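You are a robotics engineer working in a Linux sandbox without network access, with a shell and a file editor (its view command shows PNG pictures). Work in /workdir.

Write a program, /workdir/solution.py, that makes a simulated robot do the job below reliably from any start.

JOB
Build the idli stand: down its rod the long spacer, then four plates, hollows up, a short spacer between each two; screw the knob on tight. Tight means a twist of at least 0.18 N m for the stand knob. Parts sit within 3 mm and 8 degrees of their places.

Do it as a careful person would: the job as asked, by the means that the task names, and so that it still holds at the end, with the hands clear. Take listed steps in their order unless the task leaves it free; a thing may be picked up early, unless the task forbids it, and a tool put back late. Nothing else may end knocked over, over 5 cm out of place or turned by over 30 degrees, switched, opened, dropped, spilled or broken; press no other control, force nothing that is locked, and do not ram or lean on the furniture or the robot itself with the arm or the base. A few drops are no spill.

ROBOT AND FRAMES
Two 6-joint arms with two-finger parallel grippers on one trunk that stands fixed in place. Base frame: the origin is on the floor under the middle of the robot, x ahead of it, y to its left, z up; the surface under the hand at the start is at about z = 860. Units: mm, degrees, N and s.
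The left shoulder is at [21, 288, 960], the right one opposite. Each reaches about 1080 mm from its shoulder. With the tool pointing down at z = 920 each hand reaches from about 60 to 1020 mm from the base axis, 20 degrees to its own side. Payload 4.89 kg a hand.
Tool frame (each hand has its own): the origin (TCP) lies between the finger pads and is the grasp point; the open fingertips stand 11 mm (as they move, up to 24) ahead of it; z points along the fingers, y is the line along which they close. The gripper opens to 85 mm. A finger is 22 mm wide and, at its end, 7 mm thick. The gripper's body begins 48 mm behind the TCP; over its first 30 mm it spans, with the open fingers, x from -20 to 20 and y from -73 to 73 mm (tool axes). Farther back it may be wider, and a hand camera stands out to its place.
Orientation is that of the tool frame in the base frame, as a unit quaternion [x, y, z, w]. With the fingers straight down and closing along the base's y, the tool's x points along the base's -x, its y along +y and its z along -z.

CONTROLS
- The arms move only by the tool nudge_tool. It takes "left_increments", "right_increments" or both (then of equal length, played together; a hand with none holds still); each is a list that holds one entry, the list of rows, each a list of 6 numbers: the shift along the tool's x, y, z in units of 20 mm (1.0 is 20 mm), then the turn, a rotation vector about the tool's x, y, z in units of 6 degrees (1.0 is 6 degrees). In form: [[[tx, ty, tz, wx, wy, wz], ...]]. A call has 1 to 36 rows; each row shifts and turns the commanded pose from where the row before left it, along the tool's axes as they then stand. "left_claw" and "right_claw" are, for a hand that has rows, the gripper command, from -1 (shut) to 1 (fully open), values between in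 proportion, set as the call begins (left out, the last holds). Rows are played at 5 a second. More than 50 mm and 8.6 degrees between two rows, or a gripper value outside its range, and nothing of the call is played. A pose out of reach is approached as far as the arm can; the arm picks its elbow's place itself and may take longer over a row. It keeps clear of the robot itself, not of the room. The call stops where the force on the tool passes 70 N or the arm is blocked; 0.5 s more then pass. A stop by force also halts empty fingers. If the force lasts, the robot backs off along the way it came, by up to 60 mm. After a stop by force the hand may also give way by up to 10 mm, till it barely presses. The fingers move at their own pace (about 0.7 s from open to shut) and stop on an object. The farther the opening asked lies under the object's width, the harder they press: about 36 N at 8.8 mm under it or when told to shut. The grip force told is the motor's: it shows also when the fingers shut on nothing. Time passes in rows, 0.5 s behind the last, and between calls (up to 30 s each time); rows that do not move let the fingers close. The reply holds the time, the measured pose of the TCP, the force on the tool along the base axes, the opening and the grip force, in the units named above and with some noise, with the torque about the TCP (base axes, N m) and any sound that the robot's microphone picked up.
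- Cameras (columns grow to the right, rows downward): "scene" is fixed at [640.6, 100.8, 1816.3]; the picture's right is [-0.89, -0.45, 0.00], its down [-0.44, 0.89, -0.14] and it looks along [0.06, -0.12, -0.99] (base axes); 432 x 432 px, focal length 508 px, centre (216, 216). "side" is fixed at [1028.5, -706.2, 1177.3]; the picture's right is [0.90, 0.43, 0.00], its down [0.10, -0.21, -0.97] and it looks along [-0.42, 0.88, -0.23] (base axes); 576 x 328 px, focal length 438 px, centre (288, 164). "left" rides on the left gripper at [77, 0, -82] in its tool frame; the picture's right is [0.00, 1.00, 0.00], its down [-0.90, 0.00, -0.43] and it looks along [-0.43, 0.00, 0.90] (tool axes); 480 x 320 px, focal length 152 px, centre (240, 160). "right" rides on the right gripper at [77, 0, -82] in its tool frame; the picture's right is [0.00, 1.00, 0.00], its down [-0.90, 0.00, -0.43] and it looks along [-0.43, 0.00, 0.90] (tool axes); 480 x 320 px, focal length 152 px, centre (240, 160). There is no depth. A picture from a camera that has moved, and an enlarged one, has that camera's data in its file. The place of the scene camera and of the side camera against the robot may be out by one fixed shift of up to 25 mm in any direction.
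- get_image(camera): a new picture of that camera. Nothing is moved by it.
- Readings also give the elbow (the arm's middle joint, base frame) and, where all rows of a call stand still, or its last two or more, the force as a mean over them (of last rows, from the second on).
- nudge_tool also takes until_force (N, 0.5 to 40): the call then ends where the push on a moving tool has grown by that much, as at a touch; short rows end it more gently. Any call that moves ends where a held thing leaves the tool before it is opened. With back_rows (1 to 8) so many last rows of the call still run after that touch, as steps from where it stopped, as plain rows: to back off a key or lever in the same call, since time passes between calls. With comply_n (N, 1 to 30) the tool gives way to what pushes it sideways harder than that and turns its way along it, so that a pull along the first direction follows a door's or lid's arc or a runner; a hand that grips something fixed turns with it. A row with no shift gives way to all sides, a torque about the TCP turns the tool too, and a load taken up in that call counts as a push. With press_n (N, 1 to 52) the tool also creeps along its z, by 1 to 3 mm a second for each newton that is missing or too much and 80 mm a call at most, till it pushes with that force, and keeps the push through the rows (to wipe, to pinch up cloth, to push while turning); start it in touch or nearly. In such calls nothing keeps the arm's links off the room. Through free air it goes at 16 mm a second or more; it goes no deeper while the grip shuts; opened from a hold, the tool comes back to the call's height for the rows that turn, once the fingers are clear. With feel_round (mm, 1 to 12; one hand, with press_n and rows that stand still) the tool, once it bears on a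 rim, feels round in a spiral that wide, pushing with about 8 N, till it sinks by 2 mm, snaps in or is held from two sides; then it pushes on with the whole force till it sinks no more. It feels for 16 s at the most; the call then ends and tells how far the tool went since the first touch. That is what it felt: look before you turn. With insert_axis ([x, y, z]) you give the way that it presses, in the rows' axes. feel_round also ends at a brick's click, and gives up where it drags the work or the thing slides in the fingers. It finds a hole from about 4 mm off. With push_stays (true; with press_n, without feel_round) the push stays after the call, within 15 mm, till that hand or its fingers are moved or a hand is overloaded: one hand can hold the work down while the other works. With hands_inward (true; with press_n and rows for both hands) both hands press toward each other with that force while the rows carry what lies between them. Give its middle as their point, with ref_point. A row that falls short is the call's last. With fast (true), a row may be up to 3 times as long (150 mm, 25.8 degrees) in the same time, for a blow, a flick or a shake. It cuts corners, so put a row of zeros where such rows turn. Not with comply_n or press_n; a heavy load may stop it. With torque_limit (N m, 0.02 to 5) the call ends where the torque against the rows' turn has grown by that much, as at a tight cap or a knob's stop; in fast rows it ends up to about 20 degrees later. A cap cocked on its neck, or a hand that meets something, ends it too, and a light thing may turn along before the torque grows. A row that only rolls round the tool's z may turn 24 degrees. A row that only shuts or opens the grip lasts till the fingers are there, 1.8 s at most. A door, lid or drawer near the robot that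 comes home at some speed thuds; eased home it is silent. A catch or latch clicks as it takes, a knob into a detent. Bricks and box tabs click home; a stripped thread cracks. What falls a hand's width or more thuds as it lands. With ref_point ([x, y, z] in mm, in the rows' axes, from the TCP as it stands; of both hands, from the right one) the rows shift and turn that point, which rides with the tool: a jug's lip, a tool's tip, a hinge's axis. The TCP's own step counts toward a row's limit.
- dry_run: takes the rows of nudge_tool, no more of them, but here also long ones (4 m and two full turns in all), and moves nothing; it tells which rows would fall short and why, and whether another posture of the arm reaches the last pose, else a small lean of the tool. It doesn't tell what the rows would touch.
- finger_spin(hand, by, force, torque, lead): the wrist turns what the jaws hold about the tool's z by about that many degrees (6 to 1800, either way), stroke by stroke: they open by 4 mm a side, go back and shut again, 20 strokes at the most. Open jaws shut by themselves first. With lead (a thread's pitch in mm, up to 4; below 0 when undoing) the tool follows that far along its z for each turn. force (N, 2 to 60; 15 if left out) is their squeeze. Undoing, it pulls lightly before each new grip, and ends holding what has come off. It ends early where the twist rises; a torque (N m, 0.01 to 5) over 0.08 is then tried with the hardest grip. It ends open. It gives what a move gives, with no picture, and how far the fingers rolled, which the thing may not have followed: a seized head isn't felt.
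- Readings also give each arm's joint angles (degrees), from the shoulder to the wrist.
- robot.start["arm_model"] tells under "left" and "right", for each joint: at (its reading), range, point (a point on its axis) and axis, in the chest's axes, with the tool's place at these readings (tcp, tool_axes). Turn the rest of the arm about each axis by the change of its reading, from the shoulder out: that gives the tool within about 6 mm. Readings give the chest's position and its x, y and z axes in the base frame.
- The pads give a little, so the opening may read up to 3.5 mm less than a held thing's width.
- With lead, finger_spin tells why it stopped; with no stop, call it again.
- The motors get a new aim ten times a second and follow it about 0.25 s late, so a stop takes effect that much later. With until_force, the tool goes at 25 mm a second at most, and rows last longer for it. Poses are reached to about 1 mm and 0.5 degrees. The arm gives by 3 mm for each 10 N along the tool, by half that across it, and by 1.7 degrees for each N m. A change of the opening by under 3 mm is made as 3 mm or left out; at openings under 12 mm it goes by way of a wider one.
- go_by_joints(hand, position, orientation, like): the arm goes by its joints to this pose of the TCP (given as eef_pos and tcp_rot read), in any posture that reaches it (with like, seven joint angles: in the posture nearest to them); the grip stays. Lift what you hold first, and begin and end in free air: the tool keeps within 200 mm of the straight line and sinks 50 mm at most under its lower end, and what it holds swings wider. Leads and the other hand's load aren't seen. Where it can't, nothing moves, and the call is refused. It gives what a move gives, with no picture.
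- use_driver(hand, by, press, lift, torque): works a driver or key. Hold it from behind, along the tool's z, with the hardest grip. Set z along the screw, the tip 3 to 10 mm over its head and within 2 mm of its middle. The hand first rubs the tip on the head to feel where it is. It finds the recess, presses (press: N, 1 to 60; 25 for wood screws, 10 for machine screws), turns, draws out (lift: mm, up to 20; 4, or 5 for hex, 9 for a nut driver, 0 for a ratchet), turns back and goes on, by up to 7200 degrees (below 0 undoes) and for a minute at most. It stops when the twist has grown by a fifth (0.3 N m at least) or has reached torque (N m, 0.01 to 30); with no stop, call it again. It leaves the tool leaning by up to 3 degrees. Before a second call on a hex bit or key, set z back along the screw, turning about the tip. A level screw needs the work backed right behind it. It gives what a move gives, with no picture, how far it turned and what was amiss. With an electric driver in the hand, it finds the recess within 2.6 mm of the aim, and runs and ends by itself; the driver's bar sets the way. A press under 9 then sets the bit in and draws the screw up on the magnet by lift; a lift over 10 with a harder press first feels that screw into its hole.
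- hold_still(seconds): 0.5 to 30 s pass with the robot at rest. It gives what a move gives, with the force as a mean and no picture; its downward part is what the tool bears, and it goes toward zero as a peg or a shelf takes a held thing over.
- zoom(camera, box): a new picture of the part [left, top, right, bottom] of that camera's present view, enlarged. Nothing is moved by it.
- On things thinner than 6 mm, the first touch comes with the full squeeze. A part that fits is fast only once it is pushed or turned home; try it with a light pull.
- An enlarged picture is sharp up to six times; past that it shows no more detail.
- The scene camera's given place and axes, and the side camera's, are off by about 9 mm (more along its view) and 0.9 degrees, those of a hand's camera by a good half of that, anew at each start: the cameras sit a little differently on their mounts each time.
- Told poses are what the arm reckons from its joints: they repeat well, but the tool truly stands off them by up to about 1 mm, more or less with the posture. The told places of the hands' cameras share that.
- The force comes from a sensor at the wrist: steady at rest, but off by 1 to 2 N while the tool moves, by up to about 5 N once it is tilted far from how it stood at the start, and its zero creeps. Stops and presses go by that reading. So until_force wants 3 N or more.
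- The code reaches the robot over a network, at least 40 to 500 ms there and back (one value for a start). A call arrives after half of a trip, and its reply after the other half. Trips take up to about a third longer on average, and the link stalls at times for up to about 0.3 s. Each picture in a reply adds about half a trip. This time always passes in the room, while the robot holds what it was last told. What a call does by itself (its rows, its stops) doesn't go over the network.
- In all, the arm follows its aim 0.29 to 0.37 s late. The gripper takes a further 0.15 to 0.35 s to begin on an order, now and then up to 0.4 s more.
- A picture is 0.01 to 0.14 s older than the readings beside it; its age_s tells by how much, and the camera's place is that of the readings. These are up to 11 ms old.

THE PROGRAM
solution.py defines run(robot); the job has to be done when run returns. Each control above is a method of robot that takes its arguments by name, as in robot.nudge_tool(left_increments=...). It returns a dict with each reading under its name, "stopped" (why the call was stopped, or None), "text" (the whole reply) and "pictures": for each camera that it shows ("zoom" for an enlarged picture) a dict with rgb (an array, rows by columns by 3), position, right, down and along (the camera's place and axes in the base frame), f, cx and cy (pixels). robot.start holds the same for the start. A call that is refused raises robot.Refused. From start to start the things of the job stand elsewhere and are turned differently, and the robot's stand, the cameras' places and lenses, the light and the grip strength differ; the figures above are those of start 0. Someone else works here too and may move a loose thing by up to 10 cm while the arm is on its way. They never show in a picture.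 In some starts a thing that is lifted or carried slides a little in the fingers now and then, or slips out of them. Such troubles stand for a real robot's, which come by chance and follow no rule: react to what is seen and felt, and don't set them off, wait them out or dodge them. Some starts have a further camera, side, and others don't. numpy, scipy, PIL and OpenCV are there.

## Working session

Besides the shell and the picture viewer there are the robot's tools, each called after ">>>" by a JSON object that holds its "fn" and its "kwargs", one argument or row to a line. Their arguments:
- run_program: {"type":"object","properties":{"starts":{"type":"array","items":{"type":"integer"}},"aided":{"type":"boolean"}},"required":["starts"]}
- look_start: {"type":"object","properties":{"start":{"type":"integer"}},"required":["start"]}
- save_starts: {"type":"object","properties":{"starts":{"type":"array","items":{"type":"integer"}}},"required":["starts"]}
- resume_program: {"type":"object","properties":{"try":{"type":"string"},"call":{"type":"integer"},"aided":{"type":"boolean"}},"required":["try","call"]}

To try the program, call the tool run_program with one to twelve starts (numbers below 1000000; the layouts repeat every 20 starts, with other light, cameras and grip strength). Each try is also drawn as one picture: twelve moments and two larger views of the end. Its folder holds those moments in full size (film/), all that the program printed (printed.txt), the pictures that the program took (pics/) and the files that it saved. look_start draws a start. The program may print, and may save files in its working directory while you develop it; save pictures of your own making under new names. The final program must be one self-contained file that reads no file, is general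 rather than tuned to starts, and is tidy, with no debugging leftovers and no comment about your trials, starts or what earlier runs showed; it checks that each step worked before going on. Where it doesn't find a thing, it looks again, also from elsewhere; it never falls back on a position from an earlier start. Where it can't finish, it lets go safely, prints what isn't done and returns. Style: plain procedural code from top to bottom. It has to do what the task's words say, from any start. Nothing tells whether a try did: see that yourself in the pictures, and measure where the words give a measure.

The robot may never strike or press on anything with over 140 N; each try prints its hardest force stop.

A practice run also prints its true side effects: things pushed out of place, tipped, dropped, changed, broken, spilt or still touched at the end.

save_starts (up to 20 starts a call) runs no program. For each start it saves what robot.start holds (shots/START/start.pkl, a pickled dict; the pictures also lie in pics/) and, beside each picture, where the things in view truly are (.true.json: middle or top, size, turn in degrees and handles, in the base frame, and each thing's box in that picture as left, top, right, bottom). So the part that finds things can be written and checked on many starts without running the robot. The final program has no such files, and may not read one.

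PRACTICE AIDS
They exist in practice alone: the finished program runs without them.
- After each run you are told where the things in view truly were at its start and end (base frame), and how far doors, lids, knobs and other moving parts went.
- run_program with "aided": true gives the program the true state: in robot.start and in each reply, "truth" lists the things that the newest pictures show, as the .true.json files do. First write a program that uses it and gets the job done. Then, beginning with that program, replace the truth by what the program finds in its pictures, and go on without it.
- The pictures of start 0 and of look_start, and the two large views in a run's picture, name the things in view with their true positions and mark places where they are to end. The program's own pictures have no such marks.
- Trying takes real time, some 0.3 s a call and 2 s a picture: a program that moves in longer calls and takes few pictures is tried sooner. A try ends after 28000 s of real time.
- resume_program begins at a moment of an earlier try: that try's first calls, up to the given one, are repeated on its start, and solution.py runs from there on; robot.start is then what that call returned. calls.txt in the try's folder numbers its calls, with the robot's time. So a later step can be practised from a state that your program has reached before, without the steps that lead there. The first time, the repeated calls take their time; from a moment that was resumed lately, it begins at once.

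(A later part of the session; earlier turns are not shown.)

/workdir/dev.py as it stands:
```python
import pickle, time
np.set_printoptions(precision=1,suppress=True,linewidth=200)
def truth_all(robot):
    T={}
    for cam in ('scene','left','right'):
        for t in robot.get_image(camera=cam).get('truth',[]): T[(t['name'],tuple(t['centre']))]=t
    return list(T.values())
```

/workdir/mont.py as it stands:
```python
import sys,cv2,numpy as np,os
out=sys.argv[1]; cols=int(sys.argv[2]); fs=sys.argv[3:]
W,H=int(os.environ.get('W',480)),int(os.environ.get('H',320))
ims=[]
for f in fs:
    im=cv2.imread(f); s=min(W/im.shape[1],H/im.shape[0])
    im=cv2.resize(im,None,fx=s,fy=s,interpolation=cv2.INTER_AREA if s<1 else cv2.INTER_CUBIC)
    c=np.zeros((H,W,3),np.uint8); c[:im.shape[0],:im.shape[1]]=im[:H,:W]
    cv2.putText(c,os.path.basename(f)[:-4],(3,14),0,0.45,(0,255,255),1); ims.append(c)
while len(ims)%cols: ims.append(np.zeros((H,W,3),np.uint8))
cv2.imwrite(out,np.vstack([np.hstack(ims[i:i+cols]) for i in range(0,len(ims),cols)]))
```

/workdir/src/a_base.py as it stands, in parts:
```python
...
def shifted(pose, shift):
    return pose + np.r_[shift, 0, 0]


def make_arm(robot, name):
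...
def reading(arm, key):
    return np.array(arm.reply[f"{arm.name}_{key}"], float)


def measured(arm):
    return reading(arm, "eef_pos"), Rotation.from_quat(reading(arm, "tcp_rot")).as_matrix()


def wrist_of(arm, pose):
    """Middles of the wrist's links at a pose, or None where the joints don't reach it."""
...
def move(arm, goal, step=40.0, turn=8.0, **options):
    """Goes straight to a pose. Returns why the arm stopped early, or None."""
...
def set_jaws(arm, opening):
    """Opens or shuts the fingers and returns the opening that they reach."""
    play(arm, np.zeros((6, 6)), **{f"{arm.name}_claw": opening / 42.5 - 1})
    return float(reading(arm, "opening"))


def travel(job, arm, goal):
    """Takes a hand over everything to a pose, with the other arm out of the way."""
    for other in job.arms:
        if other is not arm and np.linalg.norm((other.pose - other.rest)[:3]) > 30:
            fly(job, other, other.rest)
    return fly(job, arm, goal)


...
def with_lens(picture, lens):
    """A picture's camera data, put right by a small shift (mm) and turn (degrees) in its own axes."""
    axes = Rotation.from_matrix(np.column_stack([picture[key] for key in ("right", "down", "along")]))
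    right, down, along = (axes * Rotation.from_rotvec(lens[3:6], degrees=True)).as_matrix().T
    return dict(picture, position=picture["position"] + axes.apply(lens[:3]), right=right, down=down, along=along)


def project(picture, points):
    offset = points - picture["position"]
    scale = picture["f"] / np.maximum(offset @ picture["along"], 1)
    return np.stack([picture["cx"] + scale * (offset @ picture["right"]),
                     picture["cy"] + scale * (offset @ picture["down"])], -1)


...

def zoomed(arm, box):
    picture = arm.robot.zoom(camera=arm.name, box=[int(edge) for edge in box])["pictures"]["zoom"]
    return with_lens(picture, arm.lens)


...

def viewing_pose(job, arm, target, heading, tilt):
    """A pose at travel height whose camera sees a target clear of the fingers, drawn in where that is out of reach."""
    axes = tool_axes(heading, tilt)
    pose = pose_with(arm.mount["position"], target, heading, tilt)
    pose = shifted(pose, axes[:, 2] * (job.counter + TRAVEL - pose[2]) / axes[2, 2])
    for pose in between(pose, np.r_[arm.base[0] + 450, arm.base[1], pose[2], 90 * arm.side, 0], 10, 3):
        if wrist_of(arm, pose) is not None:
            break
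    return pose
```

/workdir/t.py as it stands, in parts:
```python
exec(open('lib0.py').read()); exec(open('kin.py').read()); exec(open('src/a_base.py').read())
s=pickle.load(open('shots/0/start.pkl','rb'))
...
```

>>> {"fn": "run_program", "kwargs": {
  "starts": [0,4,14],
  "aided": true
}}

```text
start 0: the program ran to its end; ended at 44 s after 44 calls; force stops 0; side effects: none; picture: runs/012_start0/film.png
truly, at the start (base frame, mm): long spacer middle [775.0, -40.0, 881.0], turned -90.0 degrees; idli plate middle [750.0, 225.0, 880.0], turned -90.0 degrees; short spacer middle [732.0, -90.0, 875.0], turned -52.0 degrees; idli plate middle [907.0, 229.0, 880.0], turned -177.0 degrees; short spacer middle [723.0, -152.0, 875.0], turned -132.0 degrees; idli plate middle [900.0, 50.0, 880.0], turned -40.0 degrees; short spacer middle [722.0, -26.0, 875.0], turned -104.0 degrees; idli plate middle [900.0, -125.0, 880.0], turned -15.0 degrees; stand knob middle [730.0, -201.0, 882.0], turned 51.0 degrees; coconut half middle [740.0, -390.0, 885.0], turned -90.0 degrees; peanut meal bowl middle [700.0, -490.0, 879.0], turned -90.0 degrees; idli stand foot middle [750.0, 50.0, 944.0], turned -90.0 degrees; blue parts board middle [825.0, 50.0, 864.0], turned -90.0 degrees; coconut scraper crank middle [960.0, -327.0, 970.0], turned to 0.0 degrees (shut 0.0, open 360.0)
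truly, at the end (base frame, mm): long spacer middle [775.0, -40.0, 881.0], turned -90.0 degrees; idli plate middle [750.0, 225.0, 880.0], turned -90.0 degrees; short spacer middle [732.0, -90.0, 875.0], turned -52.0 degrees; idli plate middle [907.0, 229.0, 880.0], turned -177.0 degrees; short spacer middle [723.0, -152.0, 875.0], turned -132.0 degrees; idli plate middle [900.0, 50.0, 880.0], turned -40.0 degrees; short spacer middle [722.0, -26.0, 875.0], turned -104.0 degrees; idli plate middle [900.0, -125.0, 880.0], turned -15.0 degrees; stand knob middle [730.0, -201.0, 882.0], turned 51.0 degrees; coconut half middle [740.0, -390.0, 885.0], turned -90.0 degrees; peanut meal bowl middle [700.0, -490.0, 879.0], turned -90.0 degrees; coconut scraper crank middle [960.0, -327.0, 970.0], turned to 0.0 degrees (shut 0.0, open 360.0); idli stand foot middle [750.0, 50.0, 944.0], turned -90.0 degrees; blue parts board middle [825.0, 50.0, 864.0], turned -90.0 degrees
truly, parts that move: coconut scraper crank turns from 0 (shut) to 360 (open) degrees: 0 at the start, 0 to 0 on the way, 0 at the end; lime press lever turns from 0 (shut) to 100 (open) degrees: 100 at the start, 100 to 100 on the way, 100 at the end; coffee mill crank turns from 0 (shut) to 360 (open) degrees: 0 at the start, 0 to 0 on the way, 0 at the end
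left [ 732.76  293.01 1085.   -147.78    0.  ] [ 0.44 -0.41  0.  ] mount [ 76.72  -0.4  -81.06] cam-vs-cmd [ 0.98 -0.65 -0.9 ] None None
left [ 790.33  310.87 1085.    -99.69   14.53] [-0.33 -1.07 -0.2 ] mount [ 76.71  -0.37 -81.2 ] cam-vs-cmd [-0.15 -1.47 -1.3 ] None None
left [ 590.65  327.89 1085.    -71.33   37.33] [ 0.25 -0.19  0.  ] mount [ 76.99  -0.26 -80.95] cam-vs-cmd [ 0.67 -0.3  -0.8 ] None None
left [ 737.77  309.43 1085.    -56.3    24.07] [ 0.13 -0.13  0.  ] mount [ 77.16  -0.21 -81.08] cam-vs-cmd [ 0.38 -0.27 -0.68] None None
left [ 582.08  352.81 1085.    -47.81    4.69] [-0.18  0.19  0.  ] mount [ 77.09  -0.12 -81.21] cam-vs-cmd [ 0.08 -0.02 -0.92] None None
right [ 735.27 -194.52 1085.    148.18    0.  ] [ 0.23 -0.68  0.  ] mount [ 76.53  -1.06 -82.34] cam-vs-cmd [-0.15 -1.47  0.  ] None None
right [ 792.43 -213.6  1085.     99.72   14.58] [ 0.27 -0.3   0.1 ] mount [ 76.38  -0.56 -82.4 ] cam-vs-cmd [-0.03 -1.1   0.35] None None
right [ 593.2  -231.3  1085.     70.91   38.18] [ 0.2 -0.2 -0.4] mount [ 76.58   0.09 -82.66] cam-vs-cmd [ 0.58 -1.   -0.15] None None
right [ 739.64 -212.94 1085.     56.09   24.22] [-0.34  0.14  0.  ] mount [ 76.41   0.69 -82.44] cam-vs-cmd [-0.35 -0.63  0.13] None None
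right [ 583.18 -258.42 1085.     47.37    4.74] [-0.18  0.12 -0.6 ] mount [ 76.25   0.55 -82.36] cam-vs-cmd [-0.27 -1.26 -0.08] None None

start 4: the program ran to its end; ended at 46 s after 44 calls; force stops 0; side effects: none; picture: runs/012_start4/film.png
truly, at the start (base frame, mm): long spacer middle [625.0, -90.0, 881.0], turned -90.0 degrees; idli plate middle [600.0, 175.0, 880.0], turned -90.0 degrees; short spacer middle [565.0, -150.0, 875.0], turned -90.0 degrees; idli plate middle [750.0, 175.0, 880.0], turned -65.0 degrees; short spacer middle [583.0, -210.0, 875.0], turned -94.0 degrees; idli plate middle [750.0, 0.0, 880.0], turned -40.0 degrees; short spacer middle [565.0, -90.0, 875.0], turned -90.0 degrees; idli plate middle [750.0, -175.0, 880.0], turned -15.0 degrees; stand knob middle [469.0, -142.0, 874.0], turned 166.0 degrees; coconut half middle [590.0, -440.0, 885.0], turned -90.0 degrees; idli stand foot middle [600.0, 0.0, 944.0], turned -90.0 degrees; peanut meal bowl middle [550.0, -540.0, 879.0], turned -90.0 degrees; coconut scraper crank middle [810.0, -377.0, 970.0], turned to 0.0 degrees (shut 0.0, open 360.0); blue parts board middle [675.0, 0.0, 864.0], turned -90.0 degrees
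truly, at the end (base frame, mm): long spacer middle [625.0, -90.0, 881.0], turned -90.0 degrees; idli plate middle [600.0, 175.0, 880.0], turned -90.0 degrees; short spacer middle [565.0, -150.0, 875.0], turned -90.0 degrees; idli plate middle [750.0, 175.0, 880.0], turned -65.0 degrees; short spacer middle [583.0, -210.0, 875.0], turned -94.0 degrees; idli plate middle [750.0, 0.0, 880.0], turned -40.0 degrees; short spacer middle [565.0, -90.0, 875.0], turned -90.0 degrees; idli plate middle [750.0, -175.0, 880.0], turned -15.0 degrees; stand knob middle [469.0, -142.0, 874.0], turned 166.0 degrees; coconut half middle [590.0, -440.0, 885.0], turned -90.0 degrees; peanut meal bowl middle [550.0, -540.0, 879.0], turned -90.0 degrees; coconut scraper crank middle [810.0, -377.0, 970.0], turned to 0.0 degrees (shut 0.0, open 360.0); round rolling board middle [635.0, 500.0, 877.0], turned -90.0 degrees; idli stand foot middle [600.0, 0.0, 944.0], turned -90.0 degrees; oil bowl middle [550.0, 675.0, 880.0], turned -90.0 degrees; blue parts board middle [675.0, 0.0, 864.0], turned -90.0 degrees
truly, parts that move: coconut scraper crank turns from 0 (shut) to 360 (open) degrees: 0 at the start, 0 to 0 on the way, 0 at the end; lime press lever turns from 0 (shut) to 100 (open) degrees: 100 at the start, 100 to 100 on the way, 100 at the end; coffee mill crank turns from 0 (shut) to 360 (open) degrees: 0 at the start, 0 to 0 on the way, 0 at the end
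left [ 587.46  247.82 1085.   -147.      0.  ] [-0.36  0.18 -0.1 ] mount [ 77.33   0.04 -81.56] cam-vs-cmd [-0.48  0.42 -0.2 ] None None
left [ 642.7   265.29 1085.    -99.55   14.32] [ 0.1  -0.29 -0.2 ] mount [ 76.83   0.3  -81.34] cam-vs-cmd [ 0.21 -0.52 -1.  ] None None
left [ 449.55  280.48 1085.    -71.18   37.65] [ 0.35 -0.28 -0.1 ] mount [ 76.86   0.45 -81.13] cam-vs-cmd [-0.26 -0.78 -0.86] None None
left [ 591.33  264.03 1085.    -56.84   23.68] [-0.43  0.17 -0.5 ] mount [ 76.8    0.57 -81.46] cam-vs-cmd [-0.78 -0.27 -1.12] None None
left [ 440.83  305.96 1085.    -47.81    4.69] [ 0.27 -0.06  0.3 ] mount [ 76.68   0.39 -81.1 ] cam-vs-cmd [-0.67 -0.06 -0.32] None None
right [ 587.23 -248.34 1085.    147.      0.  ] [ 0.07  0.24 -0.5 ] mount [ 77.68   0.57 -82.05] cam-vs-cmd [-0.06  1.2  -0.4 ] None None
right [ 642.16 -265.46 1085.     99.55   14.32] [-0.56  0.16 -0.2 ] mount [ 77.76   0.11 -81.97] cam-vs-cmd [-0.75  0.98 -0.1 ] None None
right [ 449.   -280.37 1085.     71.18   37.65] [ 0.3  -0.03 -0.3 ] mount [ 78.13  -0.7  -81.45] cam-vs-cmd [ 0.29  1.37 -0.06] None None
right [ 590.84 -263.77 1085.     56.84   23.68] [ 0.36 -0.03 -0.1 ] mount [ 77.67  -0.75 -81.89] cam-vs-cmd [ 0.11  1.21 -0.02] None None
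right [ 440.4  -305.62 1085.     47.81    4.69] [-0.3  -0.18  0.6 ] mount [ 77.21  -0.7  -82.16] cam-vs-cmd [-0.64  0.22  0.88] None None

start 14: the program ran to its end; ended at 50 s after 44 calls; force stops 0; side effects: none; picture: runs/012_start14/film.png
truly, at the start (base frame, mm): long spacer middle [721.0, 71.0, 881.0], turned -171.0 degrees; idli plate middle [700.0, 325.0, 880.0], turned -90.0 degrees; short spacer middle [665.0, 0.0, 875.0], turned -90.0 degrees; idli plate middle [860.0, 356.0, 880.0], turned 10.0 degrees; short spacer middle [665.0, -60.0, 875.0], turned -90.0 degrees; idli plate middle [850.0, 150.0, 880.0], turned -40.0 degrees; short spacer middle [665.0, 60.0, 875.0], turned -90.0 degrees; idli plate middle [850.0, -25.0, 880.0], turned -15.0 degrees; stand knob middle [635.0, -131.0, 874.0], turned -177.0 degrees; idli stand foot middle [700.0, 150.0, 944.0], turned -90.0 degrees; coconut half middle [690.0, -290.0, 885.0], turned -90.0 degrees; peanut meal bowl middle [650.0, -390.0, 879.0], turned -90.0 degrees; blue parts board middle [775.0, 150.0, 864.0], turned -90.0 degrees
truly, at the end (base frame, mm): long spacer middle [721.0, 71.0, 881.0], turned -171.0 degrees; idli plate middle [700.0, 325.0, 880.0], turned -90.0 degrees; short spacer middle [665.0, 0.0, 875.0], turned -90.0 degrees; idli plate middle [860.0, 356.0, 880.0], turned 10.0 degrees; short spacer middle [665.0, -60.0, 875.0], turned -90.0 degrees; idli plate middle [850.0, 150.0, 880.0], turned -40.0 degrees; short spacer middle [665.0, 60.0, 875.0], turned -90.0 degrees; idli plate middle [850.0, -25.0, 880.0], turned -15.0 degrees; stand knob middle [635.0, -131.0, 874.0], turned -177.0 degrees; coconut half middle [690.0, -290.0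, 885.0], turned -90.0 degrees; peanut meal bowl middle [650.0, -390.0, 879.0], turned -90.0 degrees; coconut scraper crank middle [910.0, -227.0, 970.0], turned to 0.0 degrees (shut 0.0, open 360.0); idli stand foot middle [700.0, 150.0, 944.0], turned -90.0 degrees; blue parts board middle [775.0, 150.0, 864.0], turned -90.0 degrees
truly, parts that move: lime press lever turns from 0 (shut) to 100 (open) degrees: 100 at the start, 100 to 100 on the way, 100 at the end; coconut scraper crank turns from 0 (shut) to 360 (open) degrees: 0 at the start, 0 to 0 on the way, 0 at the end; coffee mill crank turns from 0 (shut) to 360 (open) degrees: 0 at the start, 0 to 0 on the way, 0 at the end
left [ 682.37  389.72 1085.   -147.      0.  ] [ 0.03  0.08 -0.3 ] mount [ 76.56  -0.33 -81.14] cam-vs-cmd [ 0.81 -0.38 -1.2 ] None None
left [ 739.46  407.96 1085.    -99.58   14.38] [-0.06  0.04  0.  ] mount [ 76.83  -0.55 -81.22] cam-vs-cmd [ 0.36  0.02 -0.75] None None
left [ 543.99  421.35 1085.    -71.33   37.33] [ 0.51  0.35 -0.1 ] mount [ 76.87  -0.09 -81.09] cam-vs-cmd [ 1.23  0.24 -0.9 ] None None
left [ 686.7   406.07 1085.    -56.84   23.68] [ 0.2  -0.37  0.  ] mount [ 76.78  -0.2  -81.42] cam-vs-cmd [ 0.25 -0.71 -0.72] None None
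left [ 535.18  446.66 1085.    -47.81    4.69] [-0.18  0.34  0.1 ] mount [ 77.37  -0.06 -81.17] cam-vs-cmd [-0.42 -0.16 -0.52] None None
right [ 687.13  -96.45 1085.    148.42    0.  ] [ 0.47 -0.05 -0.4 ] mount [ 76.43  -0.73 -82.25] cam-vs-cmd [ 0.57 -0.67 -0.3 ] None None
right [ 744.06 -115.35 1085.     99.75   14.62] [-0.06 -0.45  0.2 ] mount [ 76.08  -0.07 -82.32] cam-vs-cmd [-0.25 -0.98  0.02] None None
right [ 545.7  -131.51 1085.     70.65   38.71] [0.1  0.21 0.4 ] mount [ 76.48   0.59 -82.61] cam-vs-cmd [ 0.38 -0.9   0.56] None None
right [ 691.82 -114.31 1085.     55.95   24.32] [ 0.08 -0.29 -0.5 ] mount [ 76.67   0.36 -82.51] cam-vs-cmd [ 0.5  -1.34 -0.14] None None
right [ 536.17 -158.68 1085.     46.61    4.82] [ 0.13 -0.32  0.1 ] mount [ 76.17   0.62 -82.15] cam-vs-cmd [-0.44 -1.17  0.32] None None
```

```bash
cd /workdir && ls runs/012_start0/pics/*.png | wc -l && W=400 H=267 python3 mont.py v/m.png 4 $(ls runs/012_start0/pics/*.png | grep -v 000_)
```

```text
24
```

View /workdir/v/m.png

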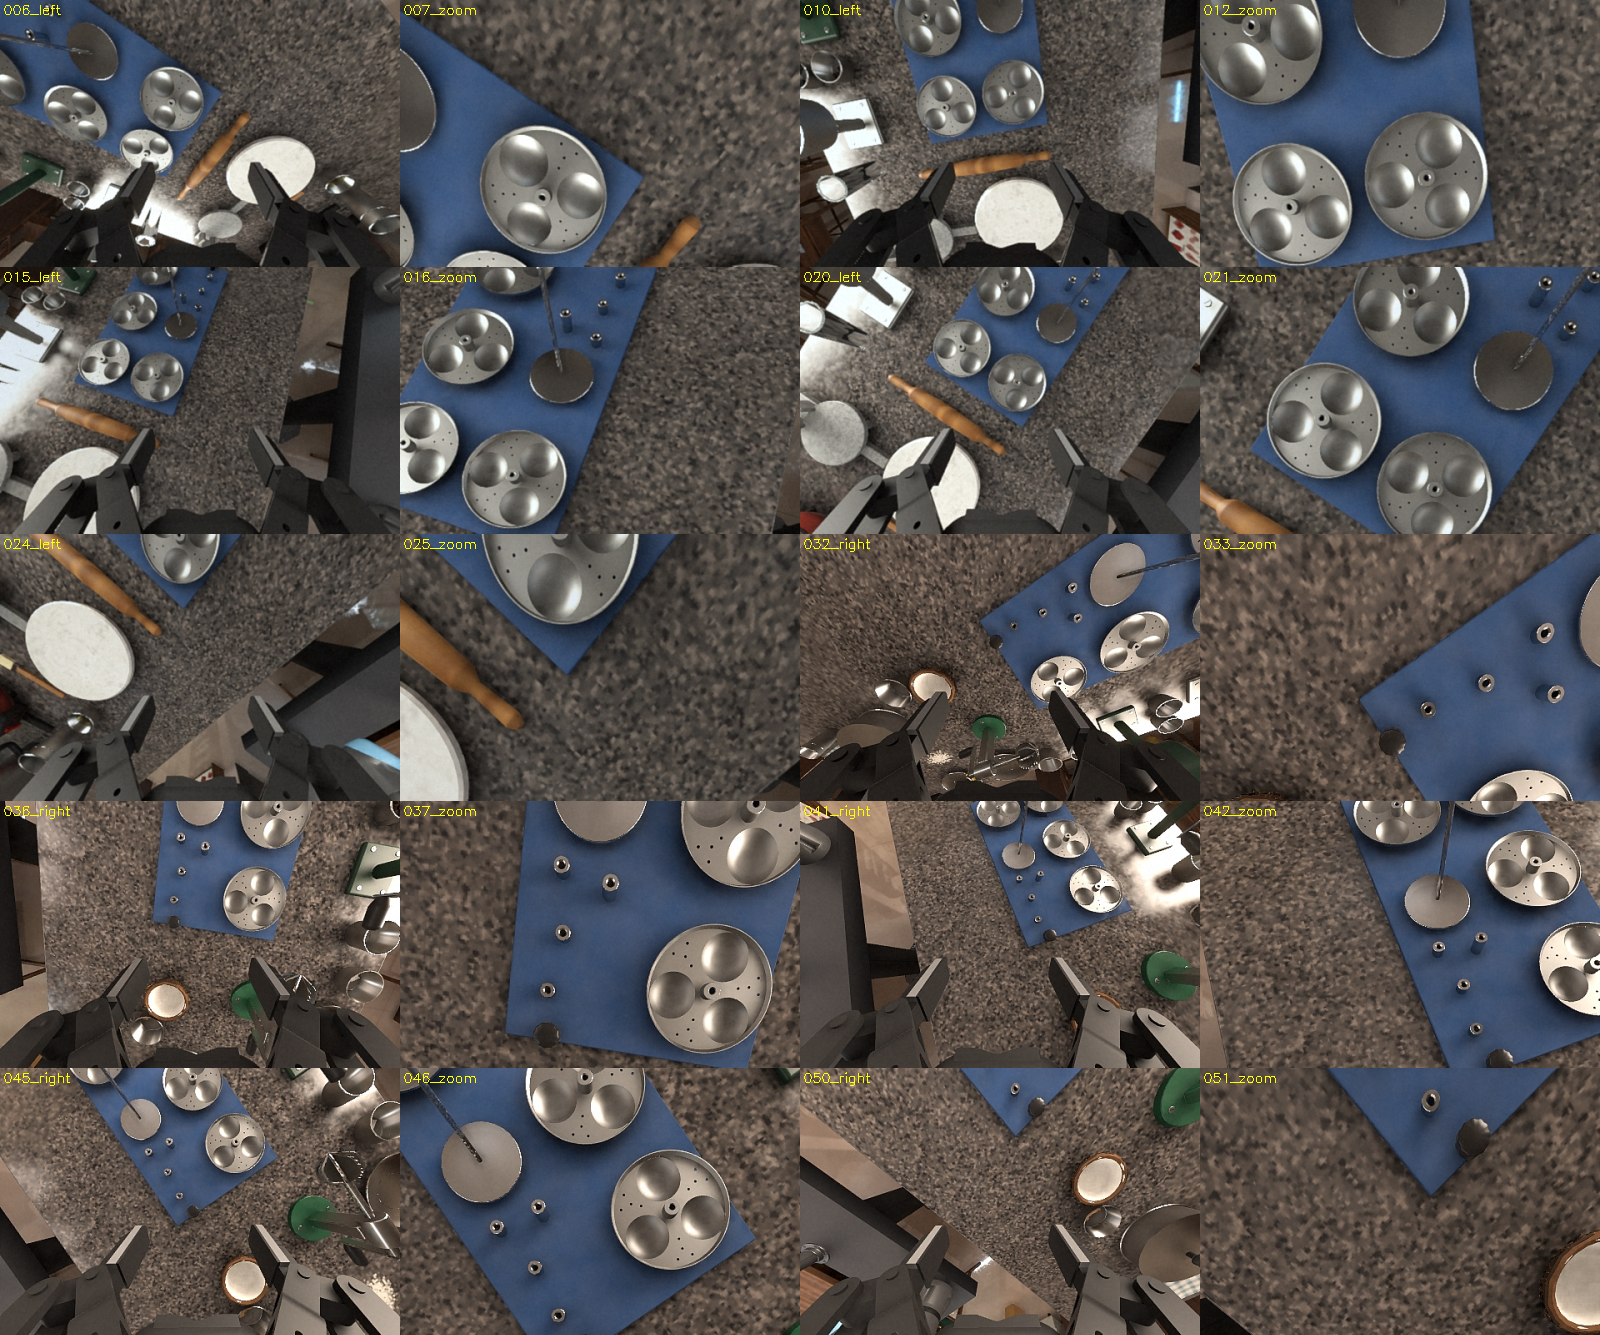

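```bash
cd /workdir && python3 - <<'E'
s=open('src/a_base.py').read()
a=s.index("def zoomed(arm, box):"); b=s.index("def viewing_pose")
s=s[:a]+'''def take(arm, box=None):
    """A picture of a hand's camera, whole or enlarged, placed by the hand's own reading."""
    if box is None:
        picture = arm.robot.get_image(camera=arm.name)["pictures"][arm.name]
    else:
        picture = arm.robot.zoom(camera=arm.name, box=[int(edge) for edge in box])["pictures"]["zoom"]
    offset = sum(picture[key] * (arm.mount[key] @ arm.mount["position"]) for key in ("right", "down", "along"))
    return with_lens(dict(picture, position=reading(arm, "eef_pos") + offset), arm.lens)


def close_up(arm, point, height):
    """An enlarged picture that spans at least so many mm around a point."""
    place, axes = measured(arm)
    camera = with_lens(arm.mount, arm.lens)
    point = axes.T @ (point - place)
    size = np.array(camera["rgb"].shape[1::-1])
    share = height * camera["f"] / ((point - camera["position"]) @ camera["along"]) / size[1]
    half = size * np.clip(share, 1 / 6, 2 / 3) / 2
    middle = np.clip(project(camera, point), half, size - half)
    return take(arm, np.r_[middle - half, middle + half])


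'''+s[b:]
open('src/a_base.py','w').write(s)
E
cat > e9.py <<'E'
def run(robot):
    job=SimpleNamespace(arms=[make_arm(robot,n) for n in ('left','right')],counter=860.)
    L,R=job.arms
    T=robot.start['truth']
    F=np.array([t['centre'] for t in T if 'foot' in t['name']][0]); B=np.array([F[0]+75,F[1],860.])
    D={'B':B,'start':robot.start['pictures']}
    small=('long spacer','short spacer','stand knob')
    def phase():
        P={'views':{},'close':[]}; T={}
        for arm in job.arms:
            s=arm.side; V=[]
            for dx,dy,hd,tl in ((-120,200,150,0),(-30,160,100,10),(-110,60,70,40),(30,120,50,25),(-170,150,45,5)):
                travel(job,arm,viewing_pose(job,arm,B+[dx,-s*dy,0],s*hd,tl))
                V.append((take(arm),take(arm,[120,5,360,165])))
            P['views'][arm.name]=V
        travel(job,R,viewing_pose(job,R,B+[-150,-100,0],90,30))
        P['truth']=truth_all(robot)
        for t in P['truth']:
            if t['name'] in small and (t['tilt'] not in(0,180) or 'knob' in t['name'] or 'long' in t['name'] or t['centre'][2]!=875):
                c=np.array(t['centre']); V=[]
                for hd,tl in ((60,35),(130,35),(200,25),(90,0)):
                    travel(job,R,viewing_pose(job,R,c,hd,tl)); V.append(close_up(R,c,100))
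                P['close'].append((t,V))
        return P
    D['a']=phase()
    V=[]
    for hd,tl in ((60,45),(130,45),(90,30)):
        travel(job,R,viewing_pose(job,R,F+[0,0,77],hd,tl)); V.append(close_up(R,F+[0,0,70],60))
    D['rod']=(F,V)
    rng=np.random.default_rng(int(F[0]+F[1]+robot.start['left_eef_pos'][0]))
    spots=[B+[-60,-120,0],B+[-230,-120,0],B+[70,-170,0],B+[-130,-170,0],B+[-220,-220,0]]
    order=rng.permutation(5)
    for k,t in enumerate([t for t in D['a']['truth'] if t['name'] in small]):
        t=min([q for q in truth_all(robot) if q['name']==t['name']],key=lambda q:np.linalg.norm(np.array(q['centre'])-t['centre']))
        c=np.array(t['centre']); p=np.r_[c[:2],t['foot_top_z'][0]+27,90,0]
        if t['tilt'] not in (0,180) or wrist_of(R,p) is None: continue
        set_jaws(R,42); travel(job,R,shifted(p,[0,0,40])); move(R,p,step=8,until_force=5); set_jaws(R,0)
        s=spots[order[k]]
        st=travel(job,R,np.r_[s[:2],s[2]+rng.uniform(90,170),90,rng.uniform(10,45)])
        set_jaws(R,85)
        print(t['name'],c,'over',s,st)
    travel(job,R,R.rest)
    D['b']=phase()
    for t in D['b']['truth']:
        if t['name'] in small: print(t['name'],np.array(t['centre'])-B,t['tilt'],t['yaw'],t['foot_top_z'])
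    pickle.dump(D,open('survey.pkl','wb'))
E
cat src/a_base.py dev.py e9.py > solution.py
```

```text
(no output)
```

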